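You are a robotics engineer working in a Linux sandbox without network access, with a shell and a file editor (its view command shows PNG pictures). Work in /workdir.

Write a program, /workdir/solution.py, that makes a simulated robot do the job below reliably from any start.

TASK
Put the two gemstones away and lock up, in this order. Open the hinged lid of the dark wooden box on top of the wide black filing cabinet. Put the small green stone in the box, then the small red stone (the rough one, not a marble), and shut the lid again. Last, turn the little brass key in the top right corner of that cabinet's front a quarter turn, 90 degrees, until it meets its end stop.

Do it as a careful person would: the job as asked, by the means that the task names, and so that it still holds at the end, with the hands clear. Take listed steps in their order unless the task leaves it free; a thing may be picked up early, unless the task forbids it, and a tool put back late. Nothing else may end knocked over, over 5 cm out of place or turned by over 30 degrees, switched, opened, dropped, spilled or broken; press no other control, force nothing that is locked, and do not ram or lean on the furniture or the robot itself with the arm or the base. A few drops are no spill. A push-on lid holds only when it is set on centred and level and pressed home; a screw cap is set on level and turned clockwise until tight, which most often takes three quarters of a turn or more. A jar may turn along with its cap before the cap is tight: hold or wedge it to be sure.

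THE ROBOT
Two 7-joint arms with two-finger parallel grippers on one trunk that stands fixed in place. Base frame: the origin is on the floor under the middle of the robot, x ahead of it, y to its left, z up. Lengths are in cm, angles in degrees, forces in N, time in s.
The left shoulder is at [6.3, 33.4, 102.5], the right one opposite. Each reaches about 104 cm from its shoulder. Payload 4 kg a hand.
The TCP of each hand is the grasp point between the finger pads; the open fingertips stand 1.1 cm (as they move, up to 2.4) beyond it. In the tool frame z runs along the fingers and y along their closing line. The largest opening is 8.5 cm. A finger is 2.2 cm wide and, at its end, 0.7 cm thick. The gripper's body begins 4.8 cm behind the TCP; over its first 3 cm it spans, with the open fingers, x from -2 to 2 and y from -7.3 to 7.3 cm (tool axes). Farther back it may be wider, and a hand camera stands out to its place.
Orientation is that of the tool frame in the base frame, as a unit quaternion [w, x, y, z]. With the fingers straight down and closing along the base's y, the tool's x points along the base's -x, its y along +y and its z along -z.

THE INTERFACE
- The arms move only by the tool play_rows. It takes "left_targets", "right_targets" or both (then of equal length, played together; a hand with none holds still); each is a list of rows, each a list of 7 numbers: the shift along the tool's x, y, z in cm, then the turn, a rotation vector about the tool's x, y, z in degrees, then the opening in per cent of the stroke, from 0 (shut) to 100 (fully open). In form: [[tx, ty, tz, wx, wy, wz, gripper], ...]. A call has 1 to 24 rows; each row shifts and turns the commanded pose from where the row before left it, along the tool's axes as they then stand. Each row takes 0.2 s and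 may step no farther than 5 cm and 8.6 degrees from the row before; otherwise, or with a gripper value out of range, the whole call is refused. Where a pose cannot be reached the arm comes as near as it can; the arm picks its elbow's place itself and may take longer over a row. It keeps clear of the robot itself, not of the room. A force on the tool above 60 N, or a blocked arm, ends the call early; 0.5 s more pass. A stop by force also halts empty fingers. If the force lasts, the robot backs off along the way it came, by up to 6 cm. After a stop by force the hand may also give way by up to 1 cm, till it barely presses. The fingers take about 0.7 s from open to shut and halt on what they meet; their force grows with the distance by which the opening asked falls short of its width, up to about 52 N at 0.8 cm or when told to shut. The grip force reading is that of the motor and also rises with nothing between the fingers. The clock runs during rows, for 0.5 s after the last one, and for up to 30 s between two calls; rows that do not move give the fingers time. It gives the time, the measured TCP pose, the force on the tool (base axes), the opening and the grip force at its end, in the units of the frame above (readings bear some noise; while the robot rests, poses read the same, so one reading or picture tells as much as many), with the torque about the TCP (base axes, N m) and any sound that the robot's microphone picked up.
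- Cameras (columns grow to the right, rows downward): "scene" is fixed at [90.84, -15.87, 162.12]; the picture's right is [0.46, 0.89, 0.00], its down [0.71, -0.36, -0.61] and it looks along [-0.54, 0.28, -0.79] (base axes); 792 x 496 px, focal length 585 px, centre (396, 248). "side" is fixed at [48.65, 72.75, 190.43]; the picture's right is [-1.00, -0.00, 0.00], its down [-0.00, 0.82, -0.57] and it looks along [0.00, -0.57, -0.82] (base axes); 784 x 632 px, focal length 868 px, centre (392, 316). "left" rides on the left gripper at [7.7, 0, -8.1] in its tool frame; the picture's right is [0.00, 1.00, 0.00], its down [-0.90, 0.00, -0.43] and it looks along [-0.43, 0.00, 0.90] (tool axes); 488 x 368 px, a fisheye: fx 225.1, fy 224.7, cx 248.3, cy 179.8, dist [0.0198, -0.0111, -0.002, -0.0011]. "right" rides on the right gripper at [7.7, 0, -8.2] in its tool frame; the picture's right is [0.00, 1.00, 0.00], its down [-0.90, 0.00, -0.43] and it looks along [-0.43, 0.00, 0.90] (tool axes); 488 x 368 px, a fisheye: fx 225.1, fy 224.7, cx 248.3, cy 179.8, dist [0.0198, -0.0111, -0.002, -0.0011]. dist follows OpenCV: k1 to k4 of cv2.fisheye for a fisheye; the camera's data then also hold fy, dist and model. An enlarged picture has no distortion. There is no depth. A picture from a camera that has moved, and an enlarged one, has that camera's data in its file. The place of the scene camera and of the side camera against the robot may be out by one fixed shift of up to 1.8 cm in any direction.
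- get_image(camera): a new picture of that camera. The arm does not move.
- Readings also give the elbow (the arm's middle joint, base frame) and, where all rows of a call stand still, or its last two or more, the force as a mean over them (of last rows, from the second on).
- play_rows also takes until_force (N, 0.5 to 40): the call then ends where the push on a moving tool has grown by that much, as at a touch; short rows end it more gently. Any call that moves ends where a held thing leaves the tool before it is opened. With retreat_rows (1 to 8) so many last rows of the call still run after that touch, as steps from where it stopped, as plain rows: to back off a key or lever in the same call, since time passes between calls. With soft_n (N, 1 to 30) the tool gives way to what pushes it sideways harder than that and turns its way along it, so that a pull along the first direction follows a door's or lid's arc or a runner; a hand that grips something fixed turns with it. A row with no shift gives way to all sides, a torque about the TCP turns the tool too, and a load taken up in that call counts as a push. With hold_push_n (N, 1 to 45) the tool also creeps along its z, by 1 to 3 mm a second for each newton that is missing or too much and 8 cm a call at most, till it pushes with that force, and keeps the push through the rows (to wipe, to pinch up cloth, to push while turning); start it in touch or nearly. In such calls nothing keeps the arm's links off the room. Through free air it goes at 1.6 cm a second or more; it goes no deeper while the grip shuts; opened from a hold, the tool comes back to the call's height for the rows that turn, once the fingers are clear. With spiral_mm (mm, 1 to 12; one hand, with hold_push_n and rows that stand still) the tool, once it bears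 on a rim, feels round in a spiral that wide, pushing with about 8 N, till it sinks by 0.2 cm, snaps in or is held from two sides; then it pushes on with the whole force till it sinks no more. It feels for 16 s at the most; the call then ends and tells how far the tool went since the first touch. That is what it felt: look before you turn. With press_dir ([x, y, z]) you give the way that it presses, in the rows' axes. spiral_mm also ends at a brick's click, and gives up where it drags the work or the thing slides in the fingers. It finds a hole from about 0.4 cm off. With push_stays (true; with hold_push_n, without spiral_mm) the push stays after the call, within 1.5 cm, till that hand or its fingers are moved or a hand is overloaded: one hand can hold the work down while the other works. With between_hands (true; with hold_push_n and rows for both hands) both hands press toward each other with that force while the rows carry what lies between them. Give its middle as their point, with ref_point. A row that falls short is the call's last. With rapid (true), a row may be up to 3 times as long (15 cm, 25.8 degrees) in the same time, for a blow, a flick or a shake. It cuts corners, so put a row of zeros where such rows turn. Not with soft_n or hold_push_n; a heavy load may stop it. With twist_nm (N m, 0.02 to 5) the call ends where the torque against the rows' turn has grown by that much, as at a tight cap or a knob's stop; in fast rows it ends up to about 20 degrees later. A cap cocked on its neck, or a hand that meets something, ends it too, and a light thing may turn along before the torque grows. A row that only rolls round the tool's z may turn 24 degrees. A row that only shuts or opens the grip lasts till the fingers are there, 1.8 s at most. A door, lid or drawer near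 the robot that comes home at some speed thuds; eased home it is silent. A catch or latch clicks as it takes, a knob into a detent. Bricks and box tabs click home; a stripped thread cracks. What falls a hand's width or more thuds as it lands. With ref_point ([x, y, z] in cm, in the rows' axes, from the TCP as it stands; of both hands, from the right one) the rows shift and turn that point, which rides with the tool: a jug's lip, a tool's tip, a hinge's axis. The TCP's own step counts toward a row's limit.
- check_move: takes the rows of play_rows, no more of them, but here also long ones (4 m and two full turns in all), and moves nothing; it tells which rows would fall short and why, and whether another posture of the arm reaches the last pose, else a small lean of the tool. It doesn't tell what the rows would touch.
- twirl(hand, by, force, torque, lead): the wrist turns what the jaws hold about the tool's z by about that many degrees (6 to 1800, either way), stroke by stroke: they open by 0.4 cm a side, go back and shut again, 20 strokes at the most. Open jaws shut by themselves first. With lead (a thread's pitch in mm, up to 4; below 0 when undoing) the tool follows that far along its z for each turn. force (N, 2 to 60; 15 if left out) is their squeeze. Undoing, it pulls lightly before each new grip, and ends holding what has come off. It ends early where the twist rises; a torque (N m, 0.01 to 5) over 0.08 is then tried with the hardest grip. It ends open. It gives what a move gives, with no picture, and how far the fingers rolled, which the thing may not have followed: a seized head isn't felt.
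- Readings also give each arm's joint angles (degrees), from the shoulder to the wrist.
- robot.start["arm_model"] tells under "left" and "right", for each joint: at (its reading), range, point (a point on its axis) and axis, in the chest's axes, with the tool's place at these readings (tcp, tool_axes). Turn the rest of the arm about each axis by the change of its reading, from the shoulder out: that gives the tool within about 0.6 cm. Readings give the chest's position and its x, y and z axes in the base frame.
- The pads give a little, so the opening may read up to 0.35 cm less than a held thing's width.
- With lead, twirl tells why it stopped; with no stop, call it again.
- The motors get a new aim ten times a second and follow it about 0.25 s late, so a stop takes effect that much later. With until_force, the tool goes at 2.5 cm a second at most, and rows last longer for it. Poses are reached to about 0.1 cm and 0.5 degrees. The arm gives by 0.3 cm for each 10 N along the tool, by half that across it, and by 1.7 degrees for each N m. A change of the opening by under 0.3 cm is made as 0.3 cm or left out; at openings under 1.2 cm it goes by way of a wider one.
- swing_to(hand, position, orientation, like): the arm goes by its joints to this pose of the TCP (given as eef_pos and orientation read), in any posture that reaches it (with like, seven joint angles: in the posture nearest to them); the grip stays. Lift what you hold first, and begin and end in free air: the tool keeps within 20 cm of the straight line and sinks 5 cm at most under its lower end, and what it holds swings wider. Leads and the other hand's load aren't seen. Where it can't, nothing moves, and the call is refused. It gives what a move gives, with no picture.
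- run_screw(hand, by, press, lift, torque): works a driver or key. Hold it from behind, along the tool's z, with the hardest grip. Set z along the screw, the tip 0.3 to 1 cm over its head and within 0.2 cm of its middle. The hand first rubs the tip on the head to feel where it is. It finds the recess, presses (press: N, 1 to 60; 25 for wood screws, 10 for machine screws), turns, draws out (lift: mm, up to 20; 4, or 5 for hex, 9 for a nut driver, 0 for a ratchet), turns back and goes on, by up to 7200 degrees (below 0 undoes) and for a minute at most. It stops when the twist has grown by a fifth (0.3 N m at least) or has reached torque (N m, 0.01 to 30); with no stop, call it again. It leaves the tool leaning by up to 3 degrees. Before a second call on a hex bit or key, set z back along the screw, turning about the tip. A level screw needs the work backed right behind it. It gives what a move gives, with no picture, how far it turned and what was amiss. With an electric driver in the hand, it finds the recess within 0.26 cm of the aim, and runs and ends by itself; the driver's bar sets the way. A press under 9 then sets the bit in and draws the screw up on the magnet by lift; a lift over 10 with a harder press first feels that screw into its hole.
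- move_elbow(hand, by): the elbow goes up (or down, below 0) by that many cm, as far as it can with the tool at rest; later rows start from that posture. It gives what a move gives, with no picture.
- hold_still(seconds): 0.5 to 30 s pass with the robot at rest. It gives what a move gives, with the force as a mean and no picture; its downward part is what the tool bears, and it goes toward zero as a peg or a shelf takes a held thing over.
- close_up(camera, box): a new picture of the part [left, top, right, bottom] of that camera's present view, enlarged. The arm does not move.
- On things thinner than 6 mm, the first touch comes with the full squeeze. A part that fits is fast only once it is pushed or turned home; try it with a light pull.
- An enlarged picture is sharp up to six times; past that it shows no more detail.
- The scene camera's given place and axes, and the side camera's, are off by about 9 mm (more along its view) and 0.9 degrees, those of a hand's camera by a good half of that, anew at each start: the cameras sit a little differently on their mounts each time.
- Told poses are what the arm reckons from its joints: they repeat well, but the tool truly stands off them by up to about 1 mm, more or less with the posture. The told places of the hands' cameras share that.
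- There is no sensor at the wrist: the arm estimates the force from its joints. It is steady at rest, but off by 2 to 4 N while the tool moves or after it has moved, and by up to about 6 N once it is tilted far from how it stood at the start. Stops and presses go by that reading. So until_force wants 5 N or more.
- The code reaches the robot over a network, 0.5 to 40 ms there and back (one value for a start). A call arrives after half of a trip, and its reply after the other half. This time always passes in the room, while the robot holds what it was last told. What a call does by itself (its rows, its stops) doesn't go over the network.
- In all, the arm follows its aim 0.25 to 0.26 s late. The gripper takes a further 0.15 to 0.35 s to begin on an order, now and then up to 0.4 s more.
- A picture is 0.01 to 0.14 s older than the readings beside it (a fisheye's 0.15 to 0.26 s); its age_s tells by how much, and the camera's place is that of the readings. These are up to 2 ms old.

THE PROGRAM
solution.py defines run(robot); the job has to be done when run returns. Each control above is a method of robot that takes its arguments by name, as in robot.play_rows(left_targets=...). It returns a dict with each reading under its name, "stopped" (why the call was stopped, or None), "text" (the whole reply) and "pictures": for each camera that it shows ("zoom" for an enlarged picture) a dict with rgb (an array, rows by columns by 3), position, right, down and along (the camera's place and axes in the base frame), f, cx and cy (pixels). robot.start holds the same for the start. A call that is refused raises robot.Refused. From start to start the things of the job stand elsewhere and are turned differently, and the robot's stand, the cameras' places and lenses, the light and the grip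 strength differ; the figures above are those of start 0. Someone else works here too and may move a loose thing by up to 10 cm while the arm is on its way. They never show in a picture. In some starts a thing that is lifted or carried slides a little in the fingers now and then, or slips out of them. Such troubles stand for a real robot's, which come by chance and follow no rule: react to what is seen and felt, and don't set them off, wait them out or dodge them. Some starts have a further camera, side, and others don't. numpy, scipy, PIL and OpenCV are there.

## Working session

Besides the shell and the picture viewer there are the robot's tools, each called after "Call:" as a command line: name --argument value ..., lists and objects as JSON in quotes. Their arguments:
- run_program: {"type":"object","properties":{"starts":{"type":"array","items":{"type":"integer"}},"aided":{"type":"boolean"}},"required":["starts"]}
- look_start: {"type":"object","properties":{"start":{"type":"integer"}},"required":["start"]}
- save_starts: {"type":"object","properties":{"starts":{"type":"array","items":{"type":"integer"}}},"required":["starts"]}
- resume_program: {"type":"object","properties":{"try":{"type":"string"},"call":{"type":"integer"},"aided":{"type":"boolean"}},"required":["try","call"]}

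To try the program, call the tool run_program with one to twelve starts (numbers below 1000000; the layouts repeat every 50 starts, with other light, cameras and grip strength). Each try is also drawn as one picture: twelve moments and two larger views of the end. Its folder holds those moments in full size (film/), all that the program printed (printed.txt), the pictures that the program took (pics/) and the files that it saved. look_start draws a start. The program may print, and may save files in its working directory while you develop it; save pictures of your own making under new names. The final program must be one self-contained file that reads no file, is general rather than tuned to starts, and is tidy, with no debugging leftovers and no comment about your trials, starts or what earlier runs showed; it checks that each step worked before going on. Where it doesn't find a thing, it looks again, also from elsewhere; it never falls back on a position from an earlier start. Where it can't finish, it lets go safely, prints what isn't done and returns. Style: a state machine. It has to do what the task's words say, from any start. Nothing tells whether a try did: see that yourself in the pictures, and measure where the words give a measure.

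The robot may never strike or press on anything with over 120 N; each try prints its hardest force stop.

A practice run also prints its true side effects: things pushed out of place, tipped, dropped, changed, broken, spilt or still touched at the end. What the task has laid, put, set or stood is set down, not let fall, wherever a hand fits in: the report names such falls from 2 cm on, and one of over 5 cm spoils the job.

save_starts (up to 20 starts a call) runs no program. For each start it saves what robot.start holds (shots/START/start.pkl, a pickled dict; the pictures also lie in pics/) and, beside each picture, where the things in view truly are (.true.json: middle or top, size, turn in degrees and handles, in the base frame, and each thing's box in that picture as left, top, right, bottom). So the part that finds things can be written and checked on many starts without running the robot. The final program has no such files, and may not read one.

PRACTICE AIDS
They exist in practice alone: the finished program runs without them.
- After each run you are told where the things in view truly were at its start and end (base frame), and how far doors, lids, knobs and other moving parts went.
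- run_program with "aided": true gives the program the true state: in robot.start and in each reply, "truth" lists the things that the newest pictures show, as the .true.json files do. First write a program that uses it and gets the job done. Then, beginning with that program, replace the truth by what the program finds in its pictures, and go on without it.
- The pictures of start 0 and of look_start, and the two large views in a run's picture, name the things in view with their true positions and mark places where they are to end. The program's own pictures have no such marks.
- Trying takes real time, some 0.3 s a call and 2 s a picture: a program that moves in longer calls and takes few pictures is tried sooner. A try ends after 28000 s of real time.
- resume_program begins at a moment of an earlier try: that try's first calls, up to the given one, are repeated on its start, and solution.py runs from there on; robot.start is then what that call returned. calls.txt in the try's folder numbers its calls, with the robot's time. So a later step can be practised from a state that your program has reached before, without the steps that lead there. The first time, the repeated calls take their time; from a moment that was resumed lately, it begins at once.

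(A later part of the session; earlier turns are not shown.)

View /workdir/view/a.jpg

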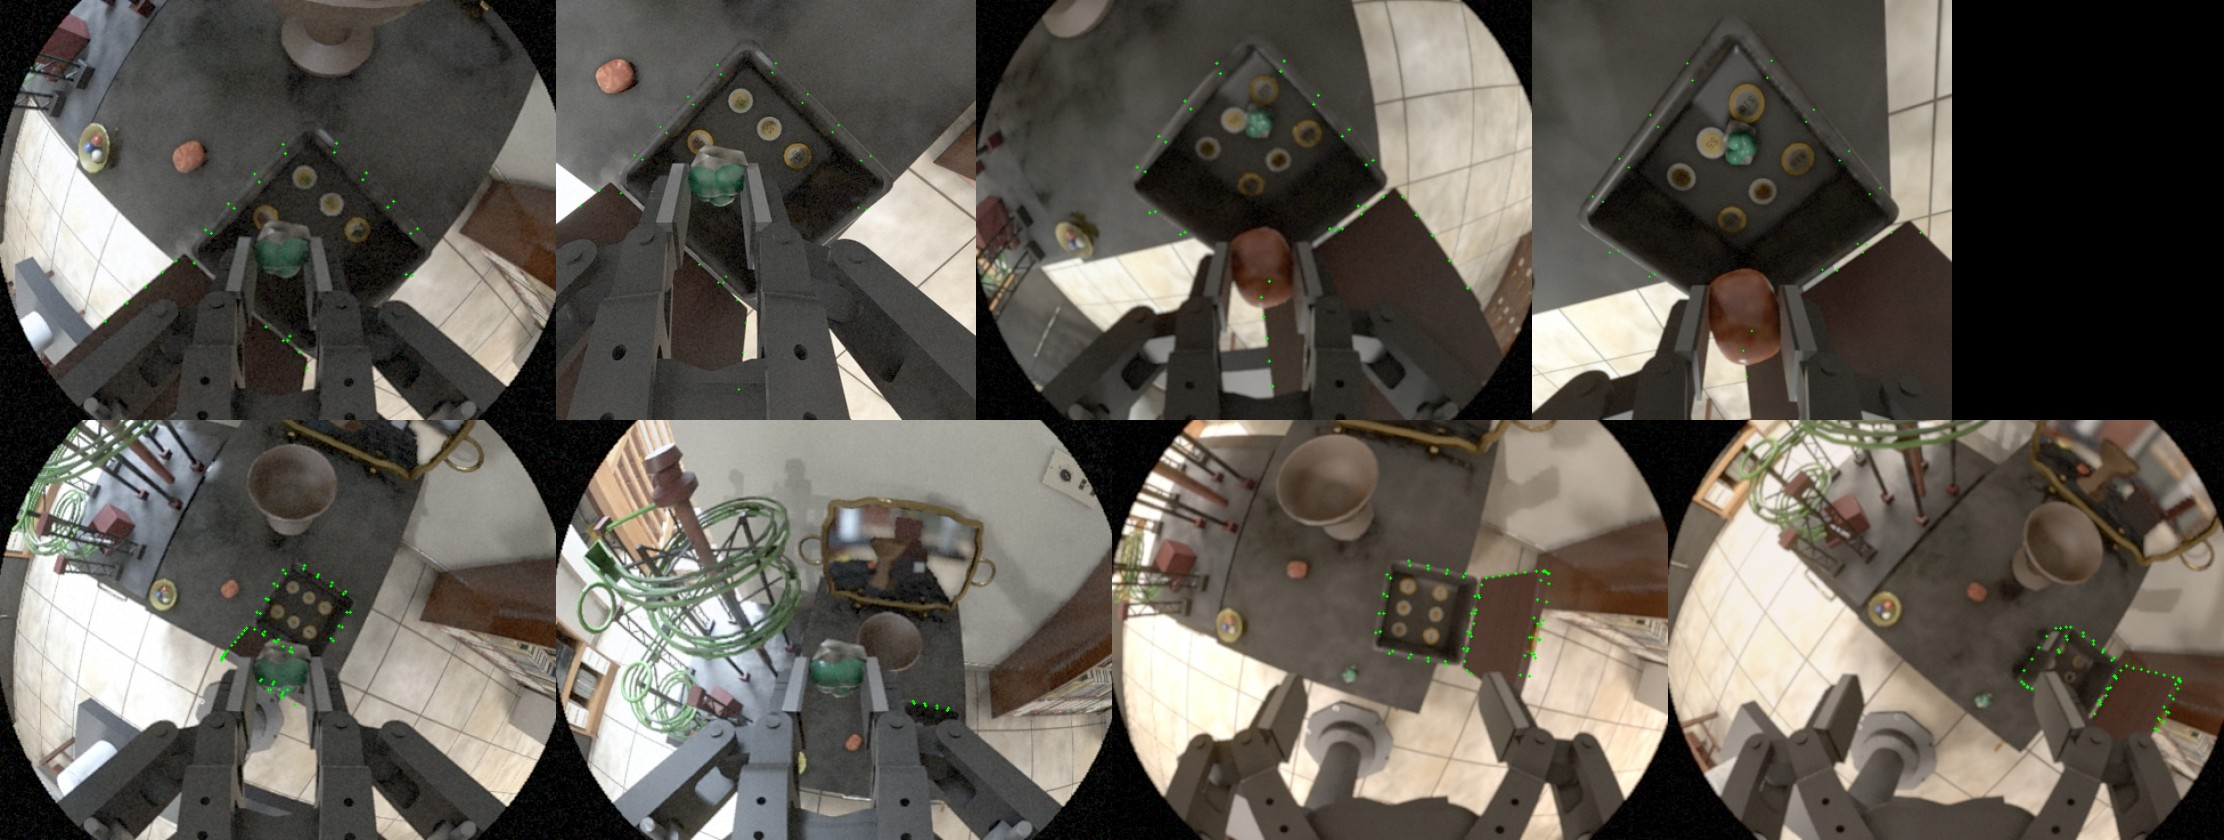

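```bash
cd /workdir; wc -l src/*.py; cat src/10_geometry.py src/20_planning.py
```

```text
  419 src/10_geometry.py
  398 src/20_planning.py
  196 src/30_views.py
  367 src/40_finding.py
  138 src/50_arm.py
  360 src/60_job.py
   96 src/90_dev.py
 1974 total
"""Puts the two gemstones into the keepsake box, shuts its lid and turns the cabinet's key.

Lengths are in cm and angles in degrees; poses are 4 x 4 matrices in the base frame.
The file has five parts: geometry, planning, vision, the arms, and the job's state machine.
"""
import functools
import itertools
from collections import Counter
from dataclasses import dataclass, field, replace

import cv2
import numpy as np
from scipy.optimize import least_squares
from scipy.spatial import cKDTree
from scipy.spatial.transform import Rotation

X, Y, Z = np.eye(3)

# Sizes of the things. Where they stand is always found in the pictures.
BOX_HALF, BOX_HEIGHT, BOX_WALL, BOX_FLOOR = 7.0, 10.0, 0.6, 0.75
HINGE = np.array([-7.0, 0.0, 10.1])                  # in the box's frame, whose x points to the tab
LID_MIDDLE, LID_HALF = np.array([7.0, 0.0, 0.7]), np.array([7.0, 7.0, 0.7])      # in the lid's frame
TAB_MIDDLE, TAB_HALF = np.array([14.5, 0.0, 0.41]), np.array([0.5, 1.5, 0.21])
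LID_STAYS = (20.0, 106.0)                            # the angles at which an open lid can stand
CABINET_DEPTH, CABINET_WIDTH, CABINET_HEIGHT, TRAY_DEPTH = 61.5, 47.5, 72.0, 11.0
BOW_OUT, BOW_HALF, KEY_TURN = 2.45, np.array([1.11, 0.1, 1.08]), 90.0
GOBLET_PROFILE = ((0.0, 2.0, 4.9), (2.0, 8.5, 3.0), (8.5, 11.0, 4.6), (11.0, 13.5, 6.1), (13.5, 17.2, 6.8))
DISH_RADIUS, DISH_HEIGHT = 3.7, 2.3
STONE_HEIGHT = 1.85

# The robot.
STROKE, PAD_HALF_WIDTH, PAD_THICKNESS, PAD_LENGTH = 8.52, 1.1, 0.65, 3.75
WRIST_BACK, WRIST_REACH = 31.0, 73.1


class Trouble(Exception):
    """A step did not work out; the state machine decides what to do about it."""


# ---------------------------------------------------------------- geometry

def unit(v):
    return v / np.linalg.norm(v, axis=-1, keepdims=True)


def shift(offset):
    offset = np.asarray(offset, float)
    pose = np.tile(np.eye(4), offset.shape[:-1] + (1, 1))
    pose[..., :3, 3] = offset
    return pose


def spin(axis, degrees):
    vectors = np.radians(degrees)[..., None] * axis
    pose = shift(np.zeros(vectors.shape))
    pose[..., :3, :3] = Rotation.from_rotvec(vectors.reshape(-1, 3)).as_matrix().reshape(vectors.shape + (3,))
    return pose


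def along(axis, lengths):
    return shift(np.asarray(lengths, float)[..., None] * axis)


def place_of(pose):
    return pose[..., :3, 3]


def apply(pose, points):
    """Carries points from the pose's own frame into the outer one."""
    points = np.asarray(points)
    if points.ndim == 1:
        return pose[..., :3, :3] @ points + place_of(pose)
    return points @ np.swapaxes(pose[..., :3, :3], -1, -2) + place_of(pose)[..., None, :]


def turn_between(a, b):
    """The rotation vector from pose a to pose b, in a's axes."""
    return Rotation.from_matrix(a[:3, :3].T @ b[:3, :3]).as_rotvec(degrees=True)


def grid(*axes):
    return [values.ravel() for values in np.meshgrid(*axes, indexing="ij")]


def refine(rate, mean, spread, rounds, count, seed=0):
    """Seeks the least cost by sampling ever closer round the best samples; returns all of them, best first."""
    rng, mean = np.random.default_rng(seed), np.array(mean, float)
    samples, costs, scatter = mean[None], rate(mean[None]), np.diag(np.square(spread))
    for _ in range(rounds):
        new = rng.multivariate_normal(mean, scatter, count)
        samples, costs = np.concatenate([samples, new]), np.concatenate([costs, rate(new)])
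        order = np.argsort(costs)
        samples, costs = samples[order], costs[order]
        elite = samples[:max(count // 8, 6)]
        mean, scatter = elite.mean(0), 0.25 * scatter + 1.1 * np.cov(elite.T)
    return samples, costs


def hand_down(heading, tilt):
    """Fingers down with the camera towards heading, then tipped towards it by tilt."""
    return spin(Z, heading) @ spin(Y, -np.asarray(tilt, float)) @ spin(X, 180.0)


def outside(excess):
    """Signed distance from how far a point exceeds a solid along each of its axes."""
    return np.sqrt(sum(np.maximum(e, 0) ** 2 for e in excess)) + np.minimum(np.maximum.reduce(excess), 0)


@dataclass
class Block:
    frame: np.ndarray
    half: np.ndarray
    rounding: tuple = (0.0, 0.0, 0.0)       # of the edges along each axis

    def local(self, points):
        return (points - place_of(self.frame)) @ self.frame[:3, :3]

    def corners(self):
        return apply(self.frame, np.stack(grid(*[(1, -1)] * 3), -1) * self.half)

    def distance(self, points):
        return outside(list(np.moveaxis(np.abs(self.local(points)) - self.half, -1, 0)))

    def hides(self, points, eye):
        """Whether the block lies between the eye and each point."""
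        start = self.local(eye)
        span = self.local(points) - start + 1e-9
        low, high = (-self.half - start) / span, (self.half - start) / span
        enter, leave = np.minimum(low, high).max(-1), np.maximum(low, high).min(-1)
        return (enter < leave) & (enter < 1) & (leave > 0)

    def edges(self, eye, outline_only=False):
        """The edges that face the eye, by their ends in the block's own frame."""
        eye, found = self.local(eye), []
        for axis, first, second in itertools.product(range(3), (1, -1), (1, -1)):
            way, corner = np.eye(3)[axis], np.roll([0, first, second], axis)
            facing = (corner * eye > self.half).sum()
            if facing == 1 or (facing == 2 and not outline_only):
                core = corner * (self.half - self.rounding[axis])
                outward = np.cross(way, core - eye) if facing == 1 else corner
                middle = core + self.rounding[axis] * unit(outward) * np.sign(outward @ corner)
                length = self.half[axis] - np.delete(self.rounding, axis).max()
                found.append([middle + length * way, middle - length * way])
        return np.array(found).reshape(-1, 2, 3)

    def grown(self, margin):
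        return Block(self.frame, self.half + margin)


class Walls(Block):
    """The four walls of an open box."""

    def distance(self, points):
        x, y, z = np.moveaxis(np.abs(self.local(points)) - self.half, -1, 0)
        ring = outside([x + 1.4, y + 1.4]) - 1.4
        return outside([np.abs(ring + BOX_WALL / 2) - BOX_WALL / 2, z])


@dataclass
class Column:
    foot: np.ndarray
    height: float
    radius: float

    def distance(self, points):
        x, y, z = np.moveaxis(points - self.foot, -1, 0)
        return outside([np.hypot(x, y) - self.radius, np.abs(z - self.height / 2) - self.height / 2])

    def hides(self, points, eye):
        low, high = (-0.9 * self.radius, -0.9 * self.radius, 0), (0.9 * self.radius, 0.9 * self.radius, self.height)
        return block_between(shift(self.foot), low, high).hides(points, eye)


class Cloud:
    """Balls of one size round a set of points."""

    def __init__(self, points, radius):
        self.tree, self.radius = cKDTree(points), radius

    def distance(self, points):
        return np.minimum(self.tree.query(points, distance_upper_bound=self.radius + 12)[0], 99) - self.radius


def block_between(frame, low, high):
    low, high = np.array(low, float), np.array(high, float)
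    return Block(frame @ shift((low + high) / 2), (high - low) / 2)


def clearance(centres, radii, solids):
    """The least distance between balls (on the last axis but one) and solids."""
    least = np.full(centres.shape[:-2], 99.0)
    for solid in solids:
        least = np.minimum(least, (solid.distance(centres) - radii).min(-1))
    return least


@dataclass
class Box:
    frame: np.ndarray       # on the cabinet's top under the box's middle, x towards the tab
    angle: float = 0.0      # of the lid

    def lid_frame(self, angle=None):
        return self.frame @ shift(HINGE) @ spin(Y, -np.asarray(self.angle if angle is None else angle, float))

    def lid(self):
        return Block(self.lid_frame() @ shift(LID_MIDDLE), LID_HALF, (0.14, 0.14, 0.14))

    def tab(self):
        return Block(self.lid_frame() @ shift(TAB_MIDDLE), TAB_HALF, (0.12, 0.12, 0.12))

    def body(self, kind=Block):
        half = np.array([BOX_HALF, BOX_HALF, BOX_HEIGHT / 2])
        return kind(self.frame @ along(Z, BOX_HEIGHT / 2), half, (0.3, 0.3, 1.2))

    def blocks(self):
        return self.body(), self.lid(), self.tab()

    def walls(self):
        inner = BOX_HALF - BOX_WALL
        return [block_between(self.frame @ spin(Z, turn), (inner, -BOX_HALF, 0), (BOX_HALF, BOX_HALF, BOX_HEIGHT))
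                for turn in (0.0, 90.0, 180.0, 270.0)]

    def holds(self, point):
        return np.abs(self.body().local(point)[:2]).max() < BOX_HALF - BOX_WALL


@dataclass
class Stone:
    name: str
    length: float
    width: float
    tint: tuple             # the redness at which its colour begins, and at which it is certain
    on_rock: bool = False   # whether its colour sits on a base of pale rock
    middle: np.ndarray = None
    heading: float = 0.0    # of its long side
    stowed: bool = False

    def frame(self):
        return shift(self.middle) @ spin(Z, self.heading)

    def solid(self):
        return Column(self.middle - Z * STONE_HEIGHT / 2, STONE_HEIGHT, self.length / 2)

    def breadth(self, heading):
        off = np.radians(heading - self.heading)
        return np.hypot(self.length * np.cos(off), self.width * np.sin(off))


@dataclass
class Key:
    frame: np.ndarray       # in the middle of the bow, x into the lock and z up
    angle: float            # of the bow, clockwise from upright

    def bow(self):
        return Block(self.frame @ spin(X, self.angle), BOW_HALF, (0.05, 0.05, 0.05))


@dataclass
class Scene:
    """What has been found so far."""
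    cabinet: np.ndarray = None      # the top's front right corner, x to the back and y to the left
    box: Box = None
    stones: list = field(default_factory=list)
    clutter: dict = field(default_factory=dict)

    def top(self):
        return self.cabinet[2, 3]

    def overhang(self, points, margin):
        """By how much points lie outside the cabinet's top, less a margin along its open edges."""
        return np.maximum(margin - ((points - place_of(self.cabinet)) @ self.cabinet[:3, :2]).min(-1), 0)

    def furniture(self):
        """The cabinet, and the space round it that the arms stay out of: the tray behind it, the marble
        run that overhangs it on the left, the shelves on the right, and its top till that has been seen."""
        if self.cabinet is None:
            return []
        zones = [((0, 0, -100), (CABINET_DEPTH, 120, 0)), ((CABINET_DEPTH - TRAY_DEPTH, -100, -100), (120, 120, 100)),
                 ((2, CABINET_WIDTH + 1.5, 0), (120, 120, 100)), ((28, -120, -100), (120, -45, 100))]
        zones += [] if self.box else [((-3, -3, 0), (120, 120, 27))]
        return [block_between(self.cabinet, *zone) for zone in zones] + [Column(apply(self.cabinet, [27.5, 54.5, 27]), 40, 15)]

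    def solids(self, but=(), lid=True, furniture=True):
        found = list(itertools.chain(*self.clutter.values())) + (self.furniture() if furniture else [])
        if self.box:
< truncated lines 315-594 >
...        found.append((scores.max(), Pinch(0.0, lean, (pitches[i], pitches[j]), *holds[scores.argmax()])))
    return found


def tab_holds(swing):
    """All holds that suit a swing of the lid by this angle, each with its cost."""
    for roll, yaw in itertools.product((90.0, -90.0), (15, 30, 45, 58, 68, 76, 82, 86)):
        for side in (1, -1):
            yield 1.0 + np.sin(np.radians(2 * yaw)) ** 2 + (yaw > 80), Fork(roll, side * yaw)
    for lean, roll in itertools.product((0, 10, -10, 19, -19, 26, -26, 32, -32), (0.0, 180.0)):
        for firmness, pinch in firmest_pinches(abs(lean)):
            pivoting = (pinch.pitches[1] - pinch.pitches[0]) / swing
            if -0.15 <= pivoting <= 1.4:
                cost = 12 * shortage(firmness, 0.8) ** 2 + (lean / 17) ** 2 + abs(pivoting)
                yield cost, replace(pinch, roll=roll, lean=lean)


def plan_lid(arm, scene, targets):
    """A hold that takes the lid to one of the target angles, each of which comes with a handicap."""
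    box, solids, best = scene.box, scene.solids(lid=False), None
    for target, handicap in targets:
        if best and best.cost < handicap + 2:
            break
        costs, holds = zip(*tab_holds(target - box.angle))
        paths = np.array([swing_path(hold, box, target, 9) for hold in holds])
        costs = handicap + np.array(costs) + 8 * np.maximum(paths[:, :, 2, 2].max(1), 0)
        costs[arm.chain.stretch(paths).max(1) > 0] = np.inf
        to_lid = np.linalg.inv(box.lid_frame(np.linspace(box.angle, target, 9)))
        for rank, i in enumerate(np.argsort(costs)):
            if rank > 400 or np.isinf(costs[i]):
                costs[i] = np.inf
                continue
            balls = hand_balls(round(holds[i].openings()[0], 1), fingers=False)
            room = hand_clearance(paths[i], balls, solids).min()
            off_lid = hand_clearance(to_lid @ paths[i, 2:-1], balls, [Block(shift(LID_MIDDLE), LID_HALF)]).min()
            off_box = hand_clearance(paths[i], hand_balls(round(holds[i].gap(), 1)), [box.body(Walls)]).min()
            costs[i] += 5 * shortage(room, 2.0) ** 2 + 2 * shortage(off_lid, 0.6) ** 2
            if room < 0.05 or off_lid < 0.05 or off_box < 0.05:
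                costs[i] = np.inf
        plan = pick_path(arm, paths, costs, solids)
        if plan:
            hold = holds[plan.detail]
            best = cheapest([best, replace(plan, gap=hold.openings()[0], detail=(hold, target))])
    return best


def stone_grasps(stone, top, heading, tilt):
    """Tool poses that hold a lying stone, with the fingertips just off the cabinet's top."""
    tip = fingertip(stone.breadth(heading + 90))
    sine, cosine = np.sin(np.radians(tilt)), np.cos(np.radians(tilt))
    slide = np.clip(0.8 * np.tan(np.radians(tilt)), -0.6, 0.6)
    depth = (stone.middle[2] - top - 0.3 - PAD_HALF_WIDTH * abs(sine) + slide * sine) / cosine
    return shift(stone.middle) @ hand_down(heading, tilt) @ shift(np.stack([slide, 0 * tip, depth - tip], -1))


def plan_pick(arm, scene, stone):
    """A way to a lying stone, by which the fingers take it across its narrow side if they can."""
    heading, tilt, spare, upward = grid(stone.heading + np.arange(0, 360, 10), np.arange(-50, 51, 10), (2.2, 1.2), (0, 1))
    grasps = stone_grasps(stone, scene.top(), heading, tilt)
    way = unit(np.where(upward[:, None] > 0, Z, -grasps[:, :3, 2]))
    paths = stand_off(grasps, [9, 6, 3, 1.5, 0], way)
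    breadth = stone.breadth(heading + 90)
    gaps = np.round((breadth + spare) * 2) / 2
    others = scene.solids(but=[stone.name], furniture=False) + scene.furniture()[1:]
    room, above = np.full(len(paths), -1.0), np.zeros(len(paths))
    for gap in np.unique(gaps):
        some = (gaps == gap) & (arm.chain.stretch(paths).max(1) < 0)
        room[some] = hand_clearance(paths[some], hand_balls(gap), others).min(1)
        above[some] = hand_clearance(grasps[some], hand_balls(gap, fingers=False), scene.furniture()[:1])
    askew = np.radians(heading - stone.heading)
    costs = (3 * np.sin(2 * askew) ** 2 + (6 if stone.on_rock else 2) * (breadth - stone.width) + (tilt / 30) ** 2
             + (2.2 - spare) + 6 * shortage(room, 2.0) ** 2 + 0.1 * upward)
    costs[(room < 0.25) | (above < 0.8)] = np.inf
    plan = pick_path(arm, paths, costs, scene.solids())
    return plan and replace(plan, gap=gaps[plan.detail], detail=(heading[plan.detail], tilt[plan.detail]))


def lifting_path(arm, scene):
    """Poses that lift the stone just taken and keep it over the top, away from the edges; None if there are none."""
    x, y = grid(*[np.arange(-8, 8.1, 2)] * 2)
    asides = np.stack([x, y, 0 * x], -1)
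    paths = shift(asides[:, None] * np.array([0, 0.5, 1, 1])[:, None] + np.outer([1.2, 2.4, 4, 8], Z)) @ arm.pose
    room = hand_clearance(paths, arm.balls(), scene.solids(furniture=False) + scene.furniture()[1:]).min(1)
    postures, miss = arm.chain.track(paths, np.tile(arm.joints, (len(paths), 1)))
    fits = (room > 0.2) & (miss < 0.1) & (arm.chain.margin(postures).min(1) > 5)
    costs = scene.overhang(place_of(paths[:, -1]), 9) + np.hypot(x, y) / 8 + 5 * shortage(room, 1.5)
    return list(paths[np.where(fits, costs, np.inf).argmin()]) if fits.any() else None


def stone_sag(poses, stone, held):
    """How far a held stone reaches below its middle; held is its frame in the tool's."""
    upward = (poses @ held)[..., 2, :3]
    return np.linalg.norm(upward * [stone.length / 2, stone.width / 2, STONE_HEIGHT / 2], axis=-1)


def plan_stow(arm, scene, stone, held, gap):
    """A way into the box that brings the held stone as near to its floor as the hand fits."""
    box = scene.box
    floor = box.frame[2, 3] + BOX_FLOOR
    balls = hand_balls(gap + 0.8)
    inside = [s for s in scene.stones if s.name != stone.name and s.middle is not None and box.holds(s.middle)]
    outer = [solid for solid in scene.solids(but=[s.name for s in scene.stones]) if not isinstance(solid, Walls)]
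    outer = [solid for solid in outer if solid.distance(apply(box.frame, 14 * Z)) < 30]
    to_shoulder = arm.chain.shoulder - place_of(box.frame)
    away = np.degrees(np.arctan2(-to_shoulder[1], -to_shoulder[0]))

    def rate(values):
        x, y, lift, heading, tilt, lean, upward = values.T
        poses = hand_down(heading, tilt) @ spin(X, lean)
        middle = apply(box.frame, np.stack([x, y, 0 * x], -1).clip(-5, 5))
        middle[:, 2] = floor + stone_sag(poses, stone, held) + np.abs(lift)
        poses = shift(middle - apply(poses, place_of(held))) @ poses
        way = unit(upward.clip(0, 1)[:, None] * Z - (1 - upward.clip(0, 1))[:, None] * poses[:, :3, 2])
        paths = np.concatenate([stand_off(along(Z, 0.8) @ poses, [13.5, 9, 6, 3, 0], way), poses[:, None]], 1)
        carried = apply(paths, place_of(held))[..., None, :]
        walls = np.minimum(hand_clearance(paths, balls, [box.body(Walls)]),
                           clearance(carried, stone.length / 2 - 0.2, [box.body(Walls), box.lid()])).min(1)
        room = hand_clearance(paths[:, ::2], balls, outer).min(1)
        room = np.minimum(room, hand_clearance(poses, balls, [box.lid()]))
        tips = apply(poses, balls[0])[..., 2].min(1) - 0.36 - floor
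        stretch = arm.chain.stretch(paths).max(1)
        apart = np.min([np.linalg.norm((middle - s.middle)[:, :2], axis=1) for s in inside] or [np.hypot(x, y) * 1.3], 0)
        beside = hand_clearance(poses, balls, [s.solid() for s in inside])
        costs = (2.5 * np.abs(lift) + 5 * shortage(walls, 0.8) ** 2 + 5 * shortage(room, 1.2) ** 2
                 + 6 * shortage(tips, 0.3) * 0.3 + (4 if inside else 1.5) * shortage(apart, 4.0) + 0.5 * shortage(beside, 0.3).clip(0, 3)
                 + (tilt / 45) ** 2 + (lean / 30) ** 2 + np.maximum(stretch + 0.8, 0) + 5 * np.maximum(stretch, 0))
        return paths, costs, (walls > 0.25) & (room > 0.3) & (stretch < 0) & (np.abs(lift) < 4)

    facing = np.degrees(np.arctan2(box.frame[1, 0], box.frame[0, 0]))
    found = []
    for heading in facing + np.arange(45, 360, 90):
        off = np.radians(heading - away)
        mean = np.array([0, 0, 0.3, heading, 15 * np.cos(off), 15 * np.sin(off), 0.3])
        for effort in (1, 3):
            values, costs = refine(lambda values: rate(values)[1], mean, [2.5, 2.5, effort, 18, 18, 15, 0.4],
                                   rounds=6 + 3 * effort, count=110 * effort, seed=int(heading) % 360)
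            paths, costs, fits = rate(values[:60:4])
            found += [(paths[i], costs[i], abs(values[4 * i, 2])) for i in np.flatnonzero(fits)]
            if min((cost for _, cost, _ in found), default=99) < 5:
                break
    if not found:
        return None
    paths, costs, lifts = map(np.array, zip(*found))
    plan = pick_path(arm, paths, costs, scene.solids())
    return plan and replace(plan, gap=gap, detail=lifts[plan.detail])


def plan_lay(arm, scene, stone, held, arms):
    """A way to lay the held stone on a free spot of the top, if it can be within reach of all the arms."""
    x, y, heading = grid(np.arange(7, 30, 3.0), np.arange(7, 42, 3.0), np.arange(0, 360, 30.0))
    frames = scene.cabinet @ shift(np.stack([x, y, 0 * x + STONE_HEIGHT / 2], -1)) @ spin(Z, heading)
    paths = stand_off(frames @ np.linalg.inv(held), [8, 4, 0], Z)
    others = scene.solids(but=[stone.name], furniture=False) + scene.furniture()[1:]
    room = hand_clearance(paths[:, ::2], hand_balls(6.0), others).min(1)
    free = clearance(place_of(frames)[:, None] + np.outer([0, 8, 16], Z), 0.0, others)
    far = np.max([np.linalg.norm(place_of(frames) - each.chain.shoulder, axis=1) for each in arms], 0)
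    costs = np.where(room > 1, 6 * shortage(free, 10) + 3 * shortage(room, 4) + far / 8, np.inf)
    return pick_path(arm, paths, costs, scene.solids())


def key_poses(key, slope, roll, angles):
    """Tool poses that hold the key's bow while it turns; key is the bow's middle, x into the lock."""
    sine, cosine = np.sin(np.radians(slope)), np.cos(np.radians(slope))
    bite = 0.9
    back = bite * cosine + PAD_HALF_WIDTH * sine - 0.9
    return (key @ spin(X, angles) @ along(X, -max(back, 0)) @ hand_down(0.0, 90 - slope) @ spin(Z, roll)
            @ along(Z, bite - fingertip(0.3)))


def plan_key(arm, scene, key):
    slopes, rolls = grid(np.arange(10, 91, 10), (0.0, 180.0))
    turns = [key_poses(key.frame, slope, roll, np.linspace(min(key.angle, 60), 100, 8)) for slope, roll in zip(slopes, rolls)]
    paths = np.array([np.concatenate([stand_off(t[0], [7, 3]), t, stand_off(t[-1], [3, 7])]) for t in turns])
    room = hand_clearance(paths, hand_balls(2.5, fingers=False), scene.solids() + arm.chain.trunk).min(1)
    costs = np.where(room > 0.4, (slopes / 70) ** 2 + 4 * shortage(room, 1.5) ** 2 + rolls / 180, np.inf)
    plan = pick_path(arm, paths, costs, scene.solids())
    return plan and replace(plan, gap=2.5, detail=(slopes[plan.detail], rolls[plan.detail]))


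def plan_look(arm, scene, points, distance, towards=Z, apart=()):
    """A pose from which the hand's camera sees most of the points from about this far and this side.

    It keeps away from the places in apart, from which pictures have been taken already.
    """
    rng, count, middle = np.random.default_rng(3), 2500, points.mean(0)
    ways = unit(unit(towards) + 0.33 * rng.standard_normal((count, 3)))
    eyes = middle + ways * distance * rng.uniform(0.8, 1.3, (count, 1))
    outward = np.degrees(np.arctan2(*(middle - arm.chain.shoulder)[1::-1]))
    poses = hand_down(outward + rng.uniform(-60, 60, count), rng.uniform(0, 75, count))
    poses = shift(eyes - apply(poses, apply(np.linalg.inv(arm.sight.tool), arm.sight.eye))) @ poses
    keep = arm.chain.stretch(poses) < -0.5
    if not keep.any():
        return None
    poses, eyes, ways = poses[keep], eyes[keep], ways[keep]
    seen = arm.sight.sees(apply(arm.sight.tool @ np.linalg.inv(poses), points))
    for screen in scene.screens():
        seen &= ~screen.hides(points, eyes[:, None])
    costs = 12 * (1 - seen.mean(1)) + 6 * (1 - ways @ unit(towards)) + np.linalg.norm(eyes - middle, axis=1) / distance * 2
    for eye in apart:
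        costs += 6 * shortage(np.linalg.norm(eyes - eye, axis=1), 22)
    if arm.load:
        costs += scene.overhang(place_of(poses), 9)
    best = np.argsort(costs)[:300]
    room = hand_clearance(poses[best], hand_balls(STROKE), scene.solids() + arm.chain.trunk)
    costs = np.where(room > 3, costs[best] + 3 * shortage(room, 8), np.inf)
    return pick_path(arm, poses[best, None], costs, scene.solids(), tries=90)


def plan_transit(arm, scene, end):
    """Postures to swing through to a posture, clear of everything; a load stays low over the top if it can."""
    chain, begin, ready, rng = arm.chain, arm.joints, arm.ready, np.random.default_rng(2)
    balls, solids, parts = arm.balls(), scene.solids() + arm.chain.trunk, np.linspace(0, 1, 12)[:, None]

    def rooms(joints):
        hand = hand_clearance(chain.forward(joints)[0], balls, solids)
        return np.minimum(hand, clearance(*chain.link_balls(joints), solids))

    def rate(routes):
        joints = routes[:, :-1, None] + parts * np.diff(routes, axis=1)[:, :, None]
        joints = joints.reshape(len(routes), -1, 7)
        tool = place_of(chain.forward(joints)[0])
        from_ends = [np.abs(joints - posture).max(-1) for posture in (begin, end)]
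        wanted = np.minimum.reduce([np.full(joints.shape[:2], 2.5)] + [r + d / 8 for r, d in zip(at_ends, from_ends)])
        lack = np.maximum(wanted - rooms(joints), 0).max(1)
        length = np.linalg.norm(np.diff(tool, axis=1), axis=-1).sum(1)
        cost = length / 10 + np.abs(np.diff(routes, axis=1)).max(-1).sum(1) / 60 + 8 * lack
        if arm.load:
            cost += 2 * scene.overhang(tool, 7).mean(1) + 0.5 * scene.overhang(tool, 2).max(1) + 0.1 * tool[..., 2].max(1)
        return lack, cost

    at_ends = rooms(np.array([begin, end])) - 0.1
    mean, spread = np.linspace(begin, end, 4)[1:3], np.full((2, 7), 14.0)
    (lack,), (cost,) = rate(np.array([[begin, *mean, end]]))
    if lack == 0 and not arm.load:
        return [end]
    best = cost - 0.5, lack, []
    for count in range(12):
        vias = mean + spread * rng.standard_normal((36, 2, 7))
        if count == 0:
            homeward = np.array([1, 1, 1, 1, 0.5, 0.5, 0]) * (ready - mean)
            vias = 0.4 * vias + 0.6 * mean + rng.uniform(0, 1, (36, 1, 1)) * homeward
        vias = np.clip(vias, chain.limits[:, 0] + 10, chain.limits[:, 1] - 10)
        lack, cost = rate(np.concatenate([np.tile(begin, (36, 1, 1)), vias, np.tile(end, (36, 1, 1))], 1))
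        elite = np.argsort(cost)[:6]
        mean, spread = vias[elite].mean(0), 0.5 * spread + 0.5 * vias[elite].std(0)
        if cost[elite[0]] < best[0]:
            best = cost[elite[0]], lack[elite[0]], vias[elite[0]]
        if count >= 3 and best[1] < 0.3:
            break
    if best[1] > 1.5:
        raise Trouble("no clear way for the arm")
    return [*best[2], end]
```

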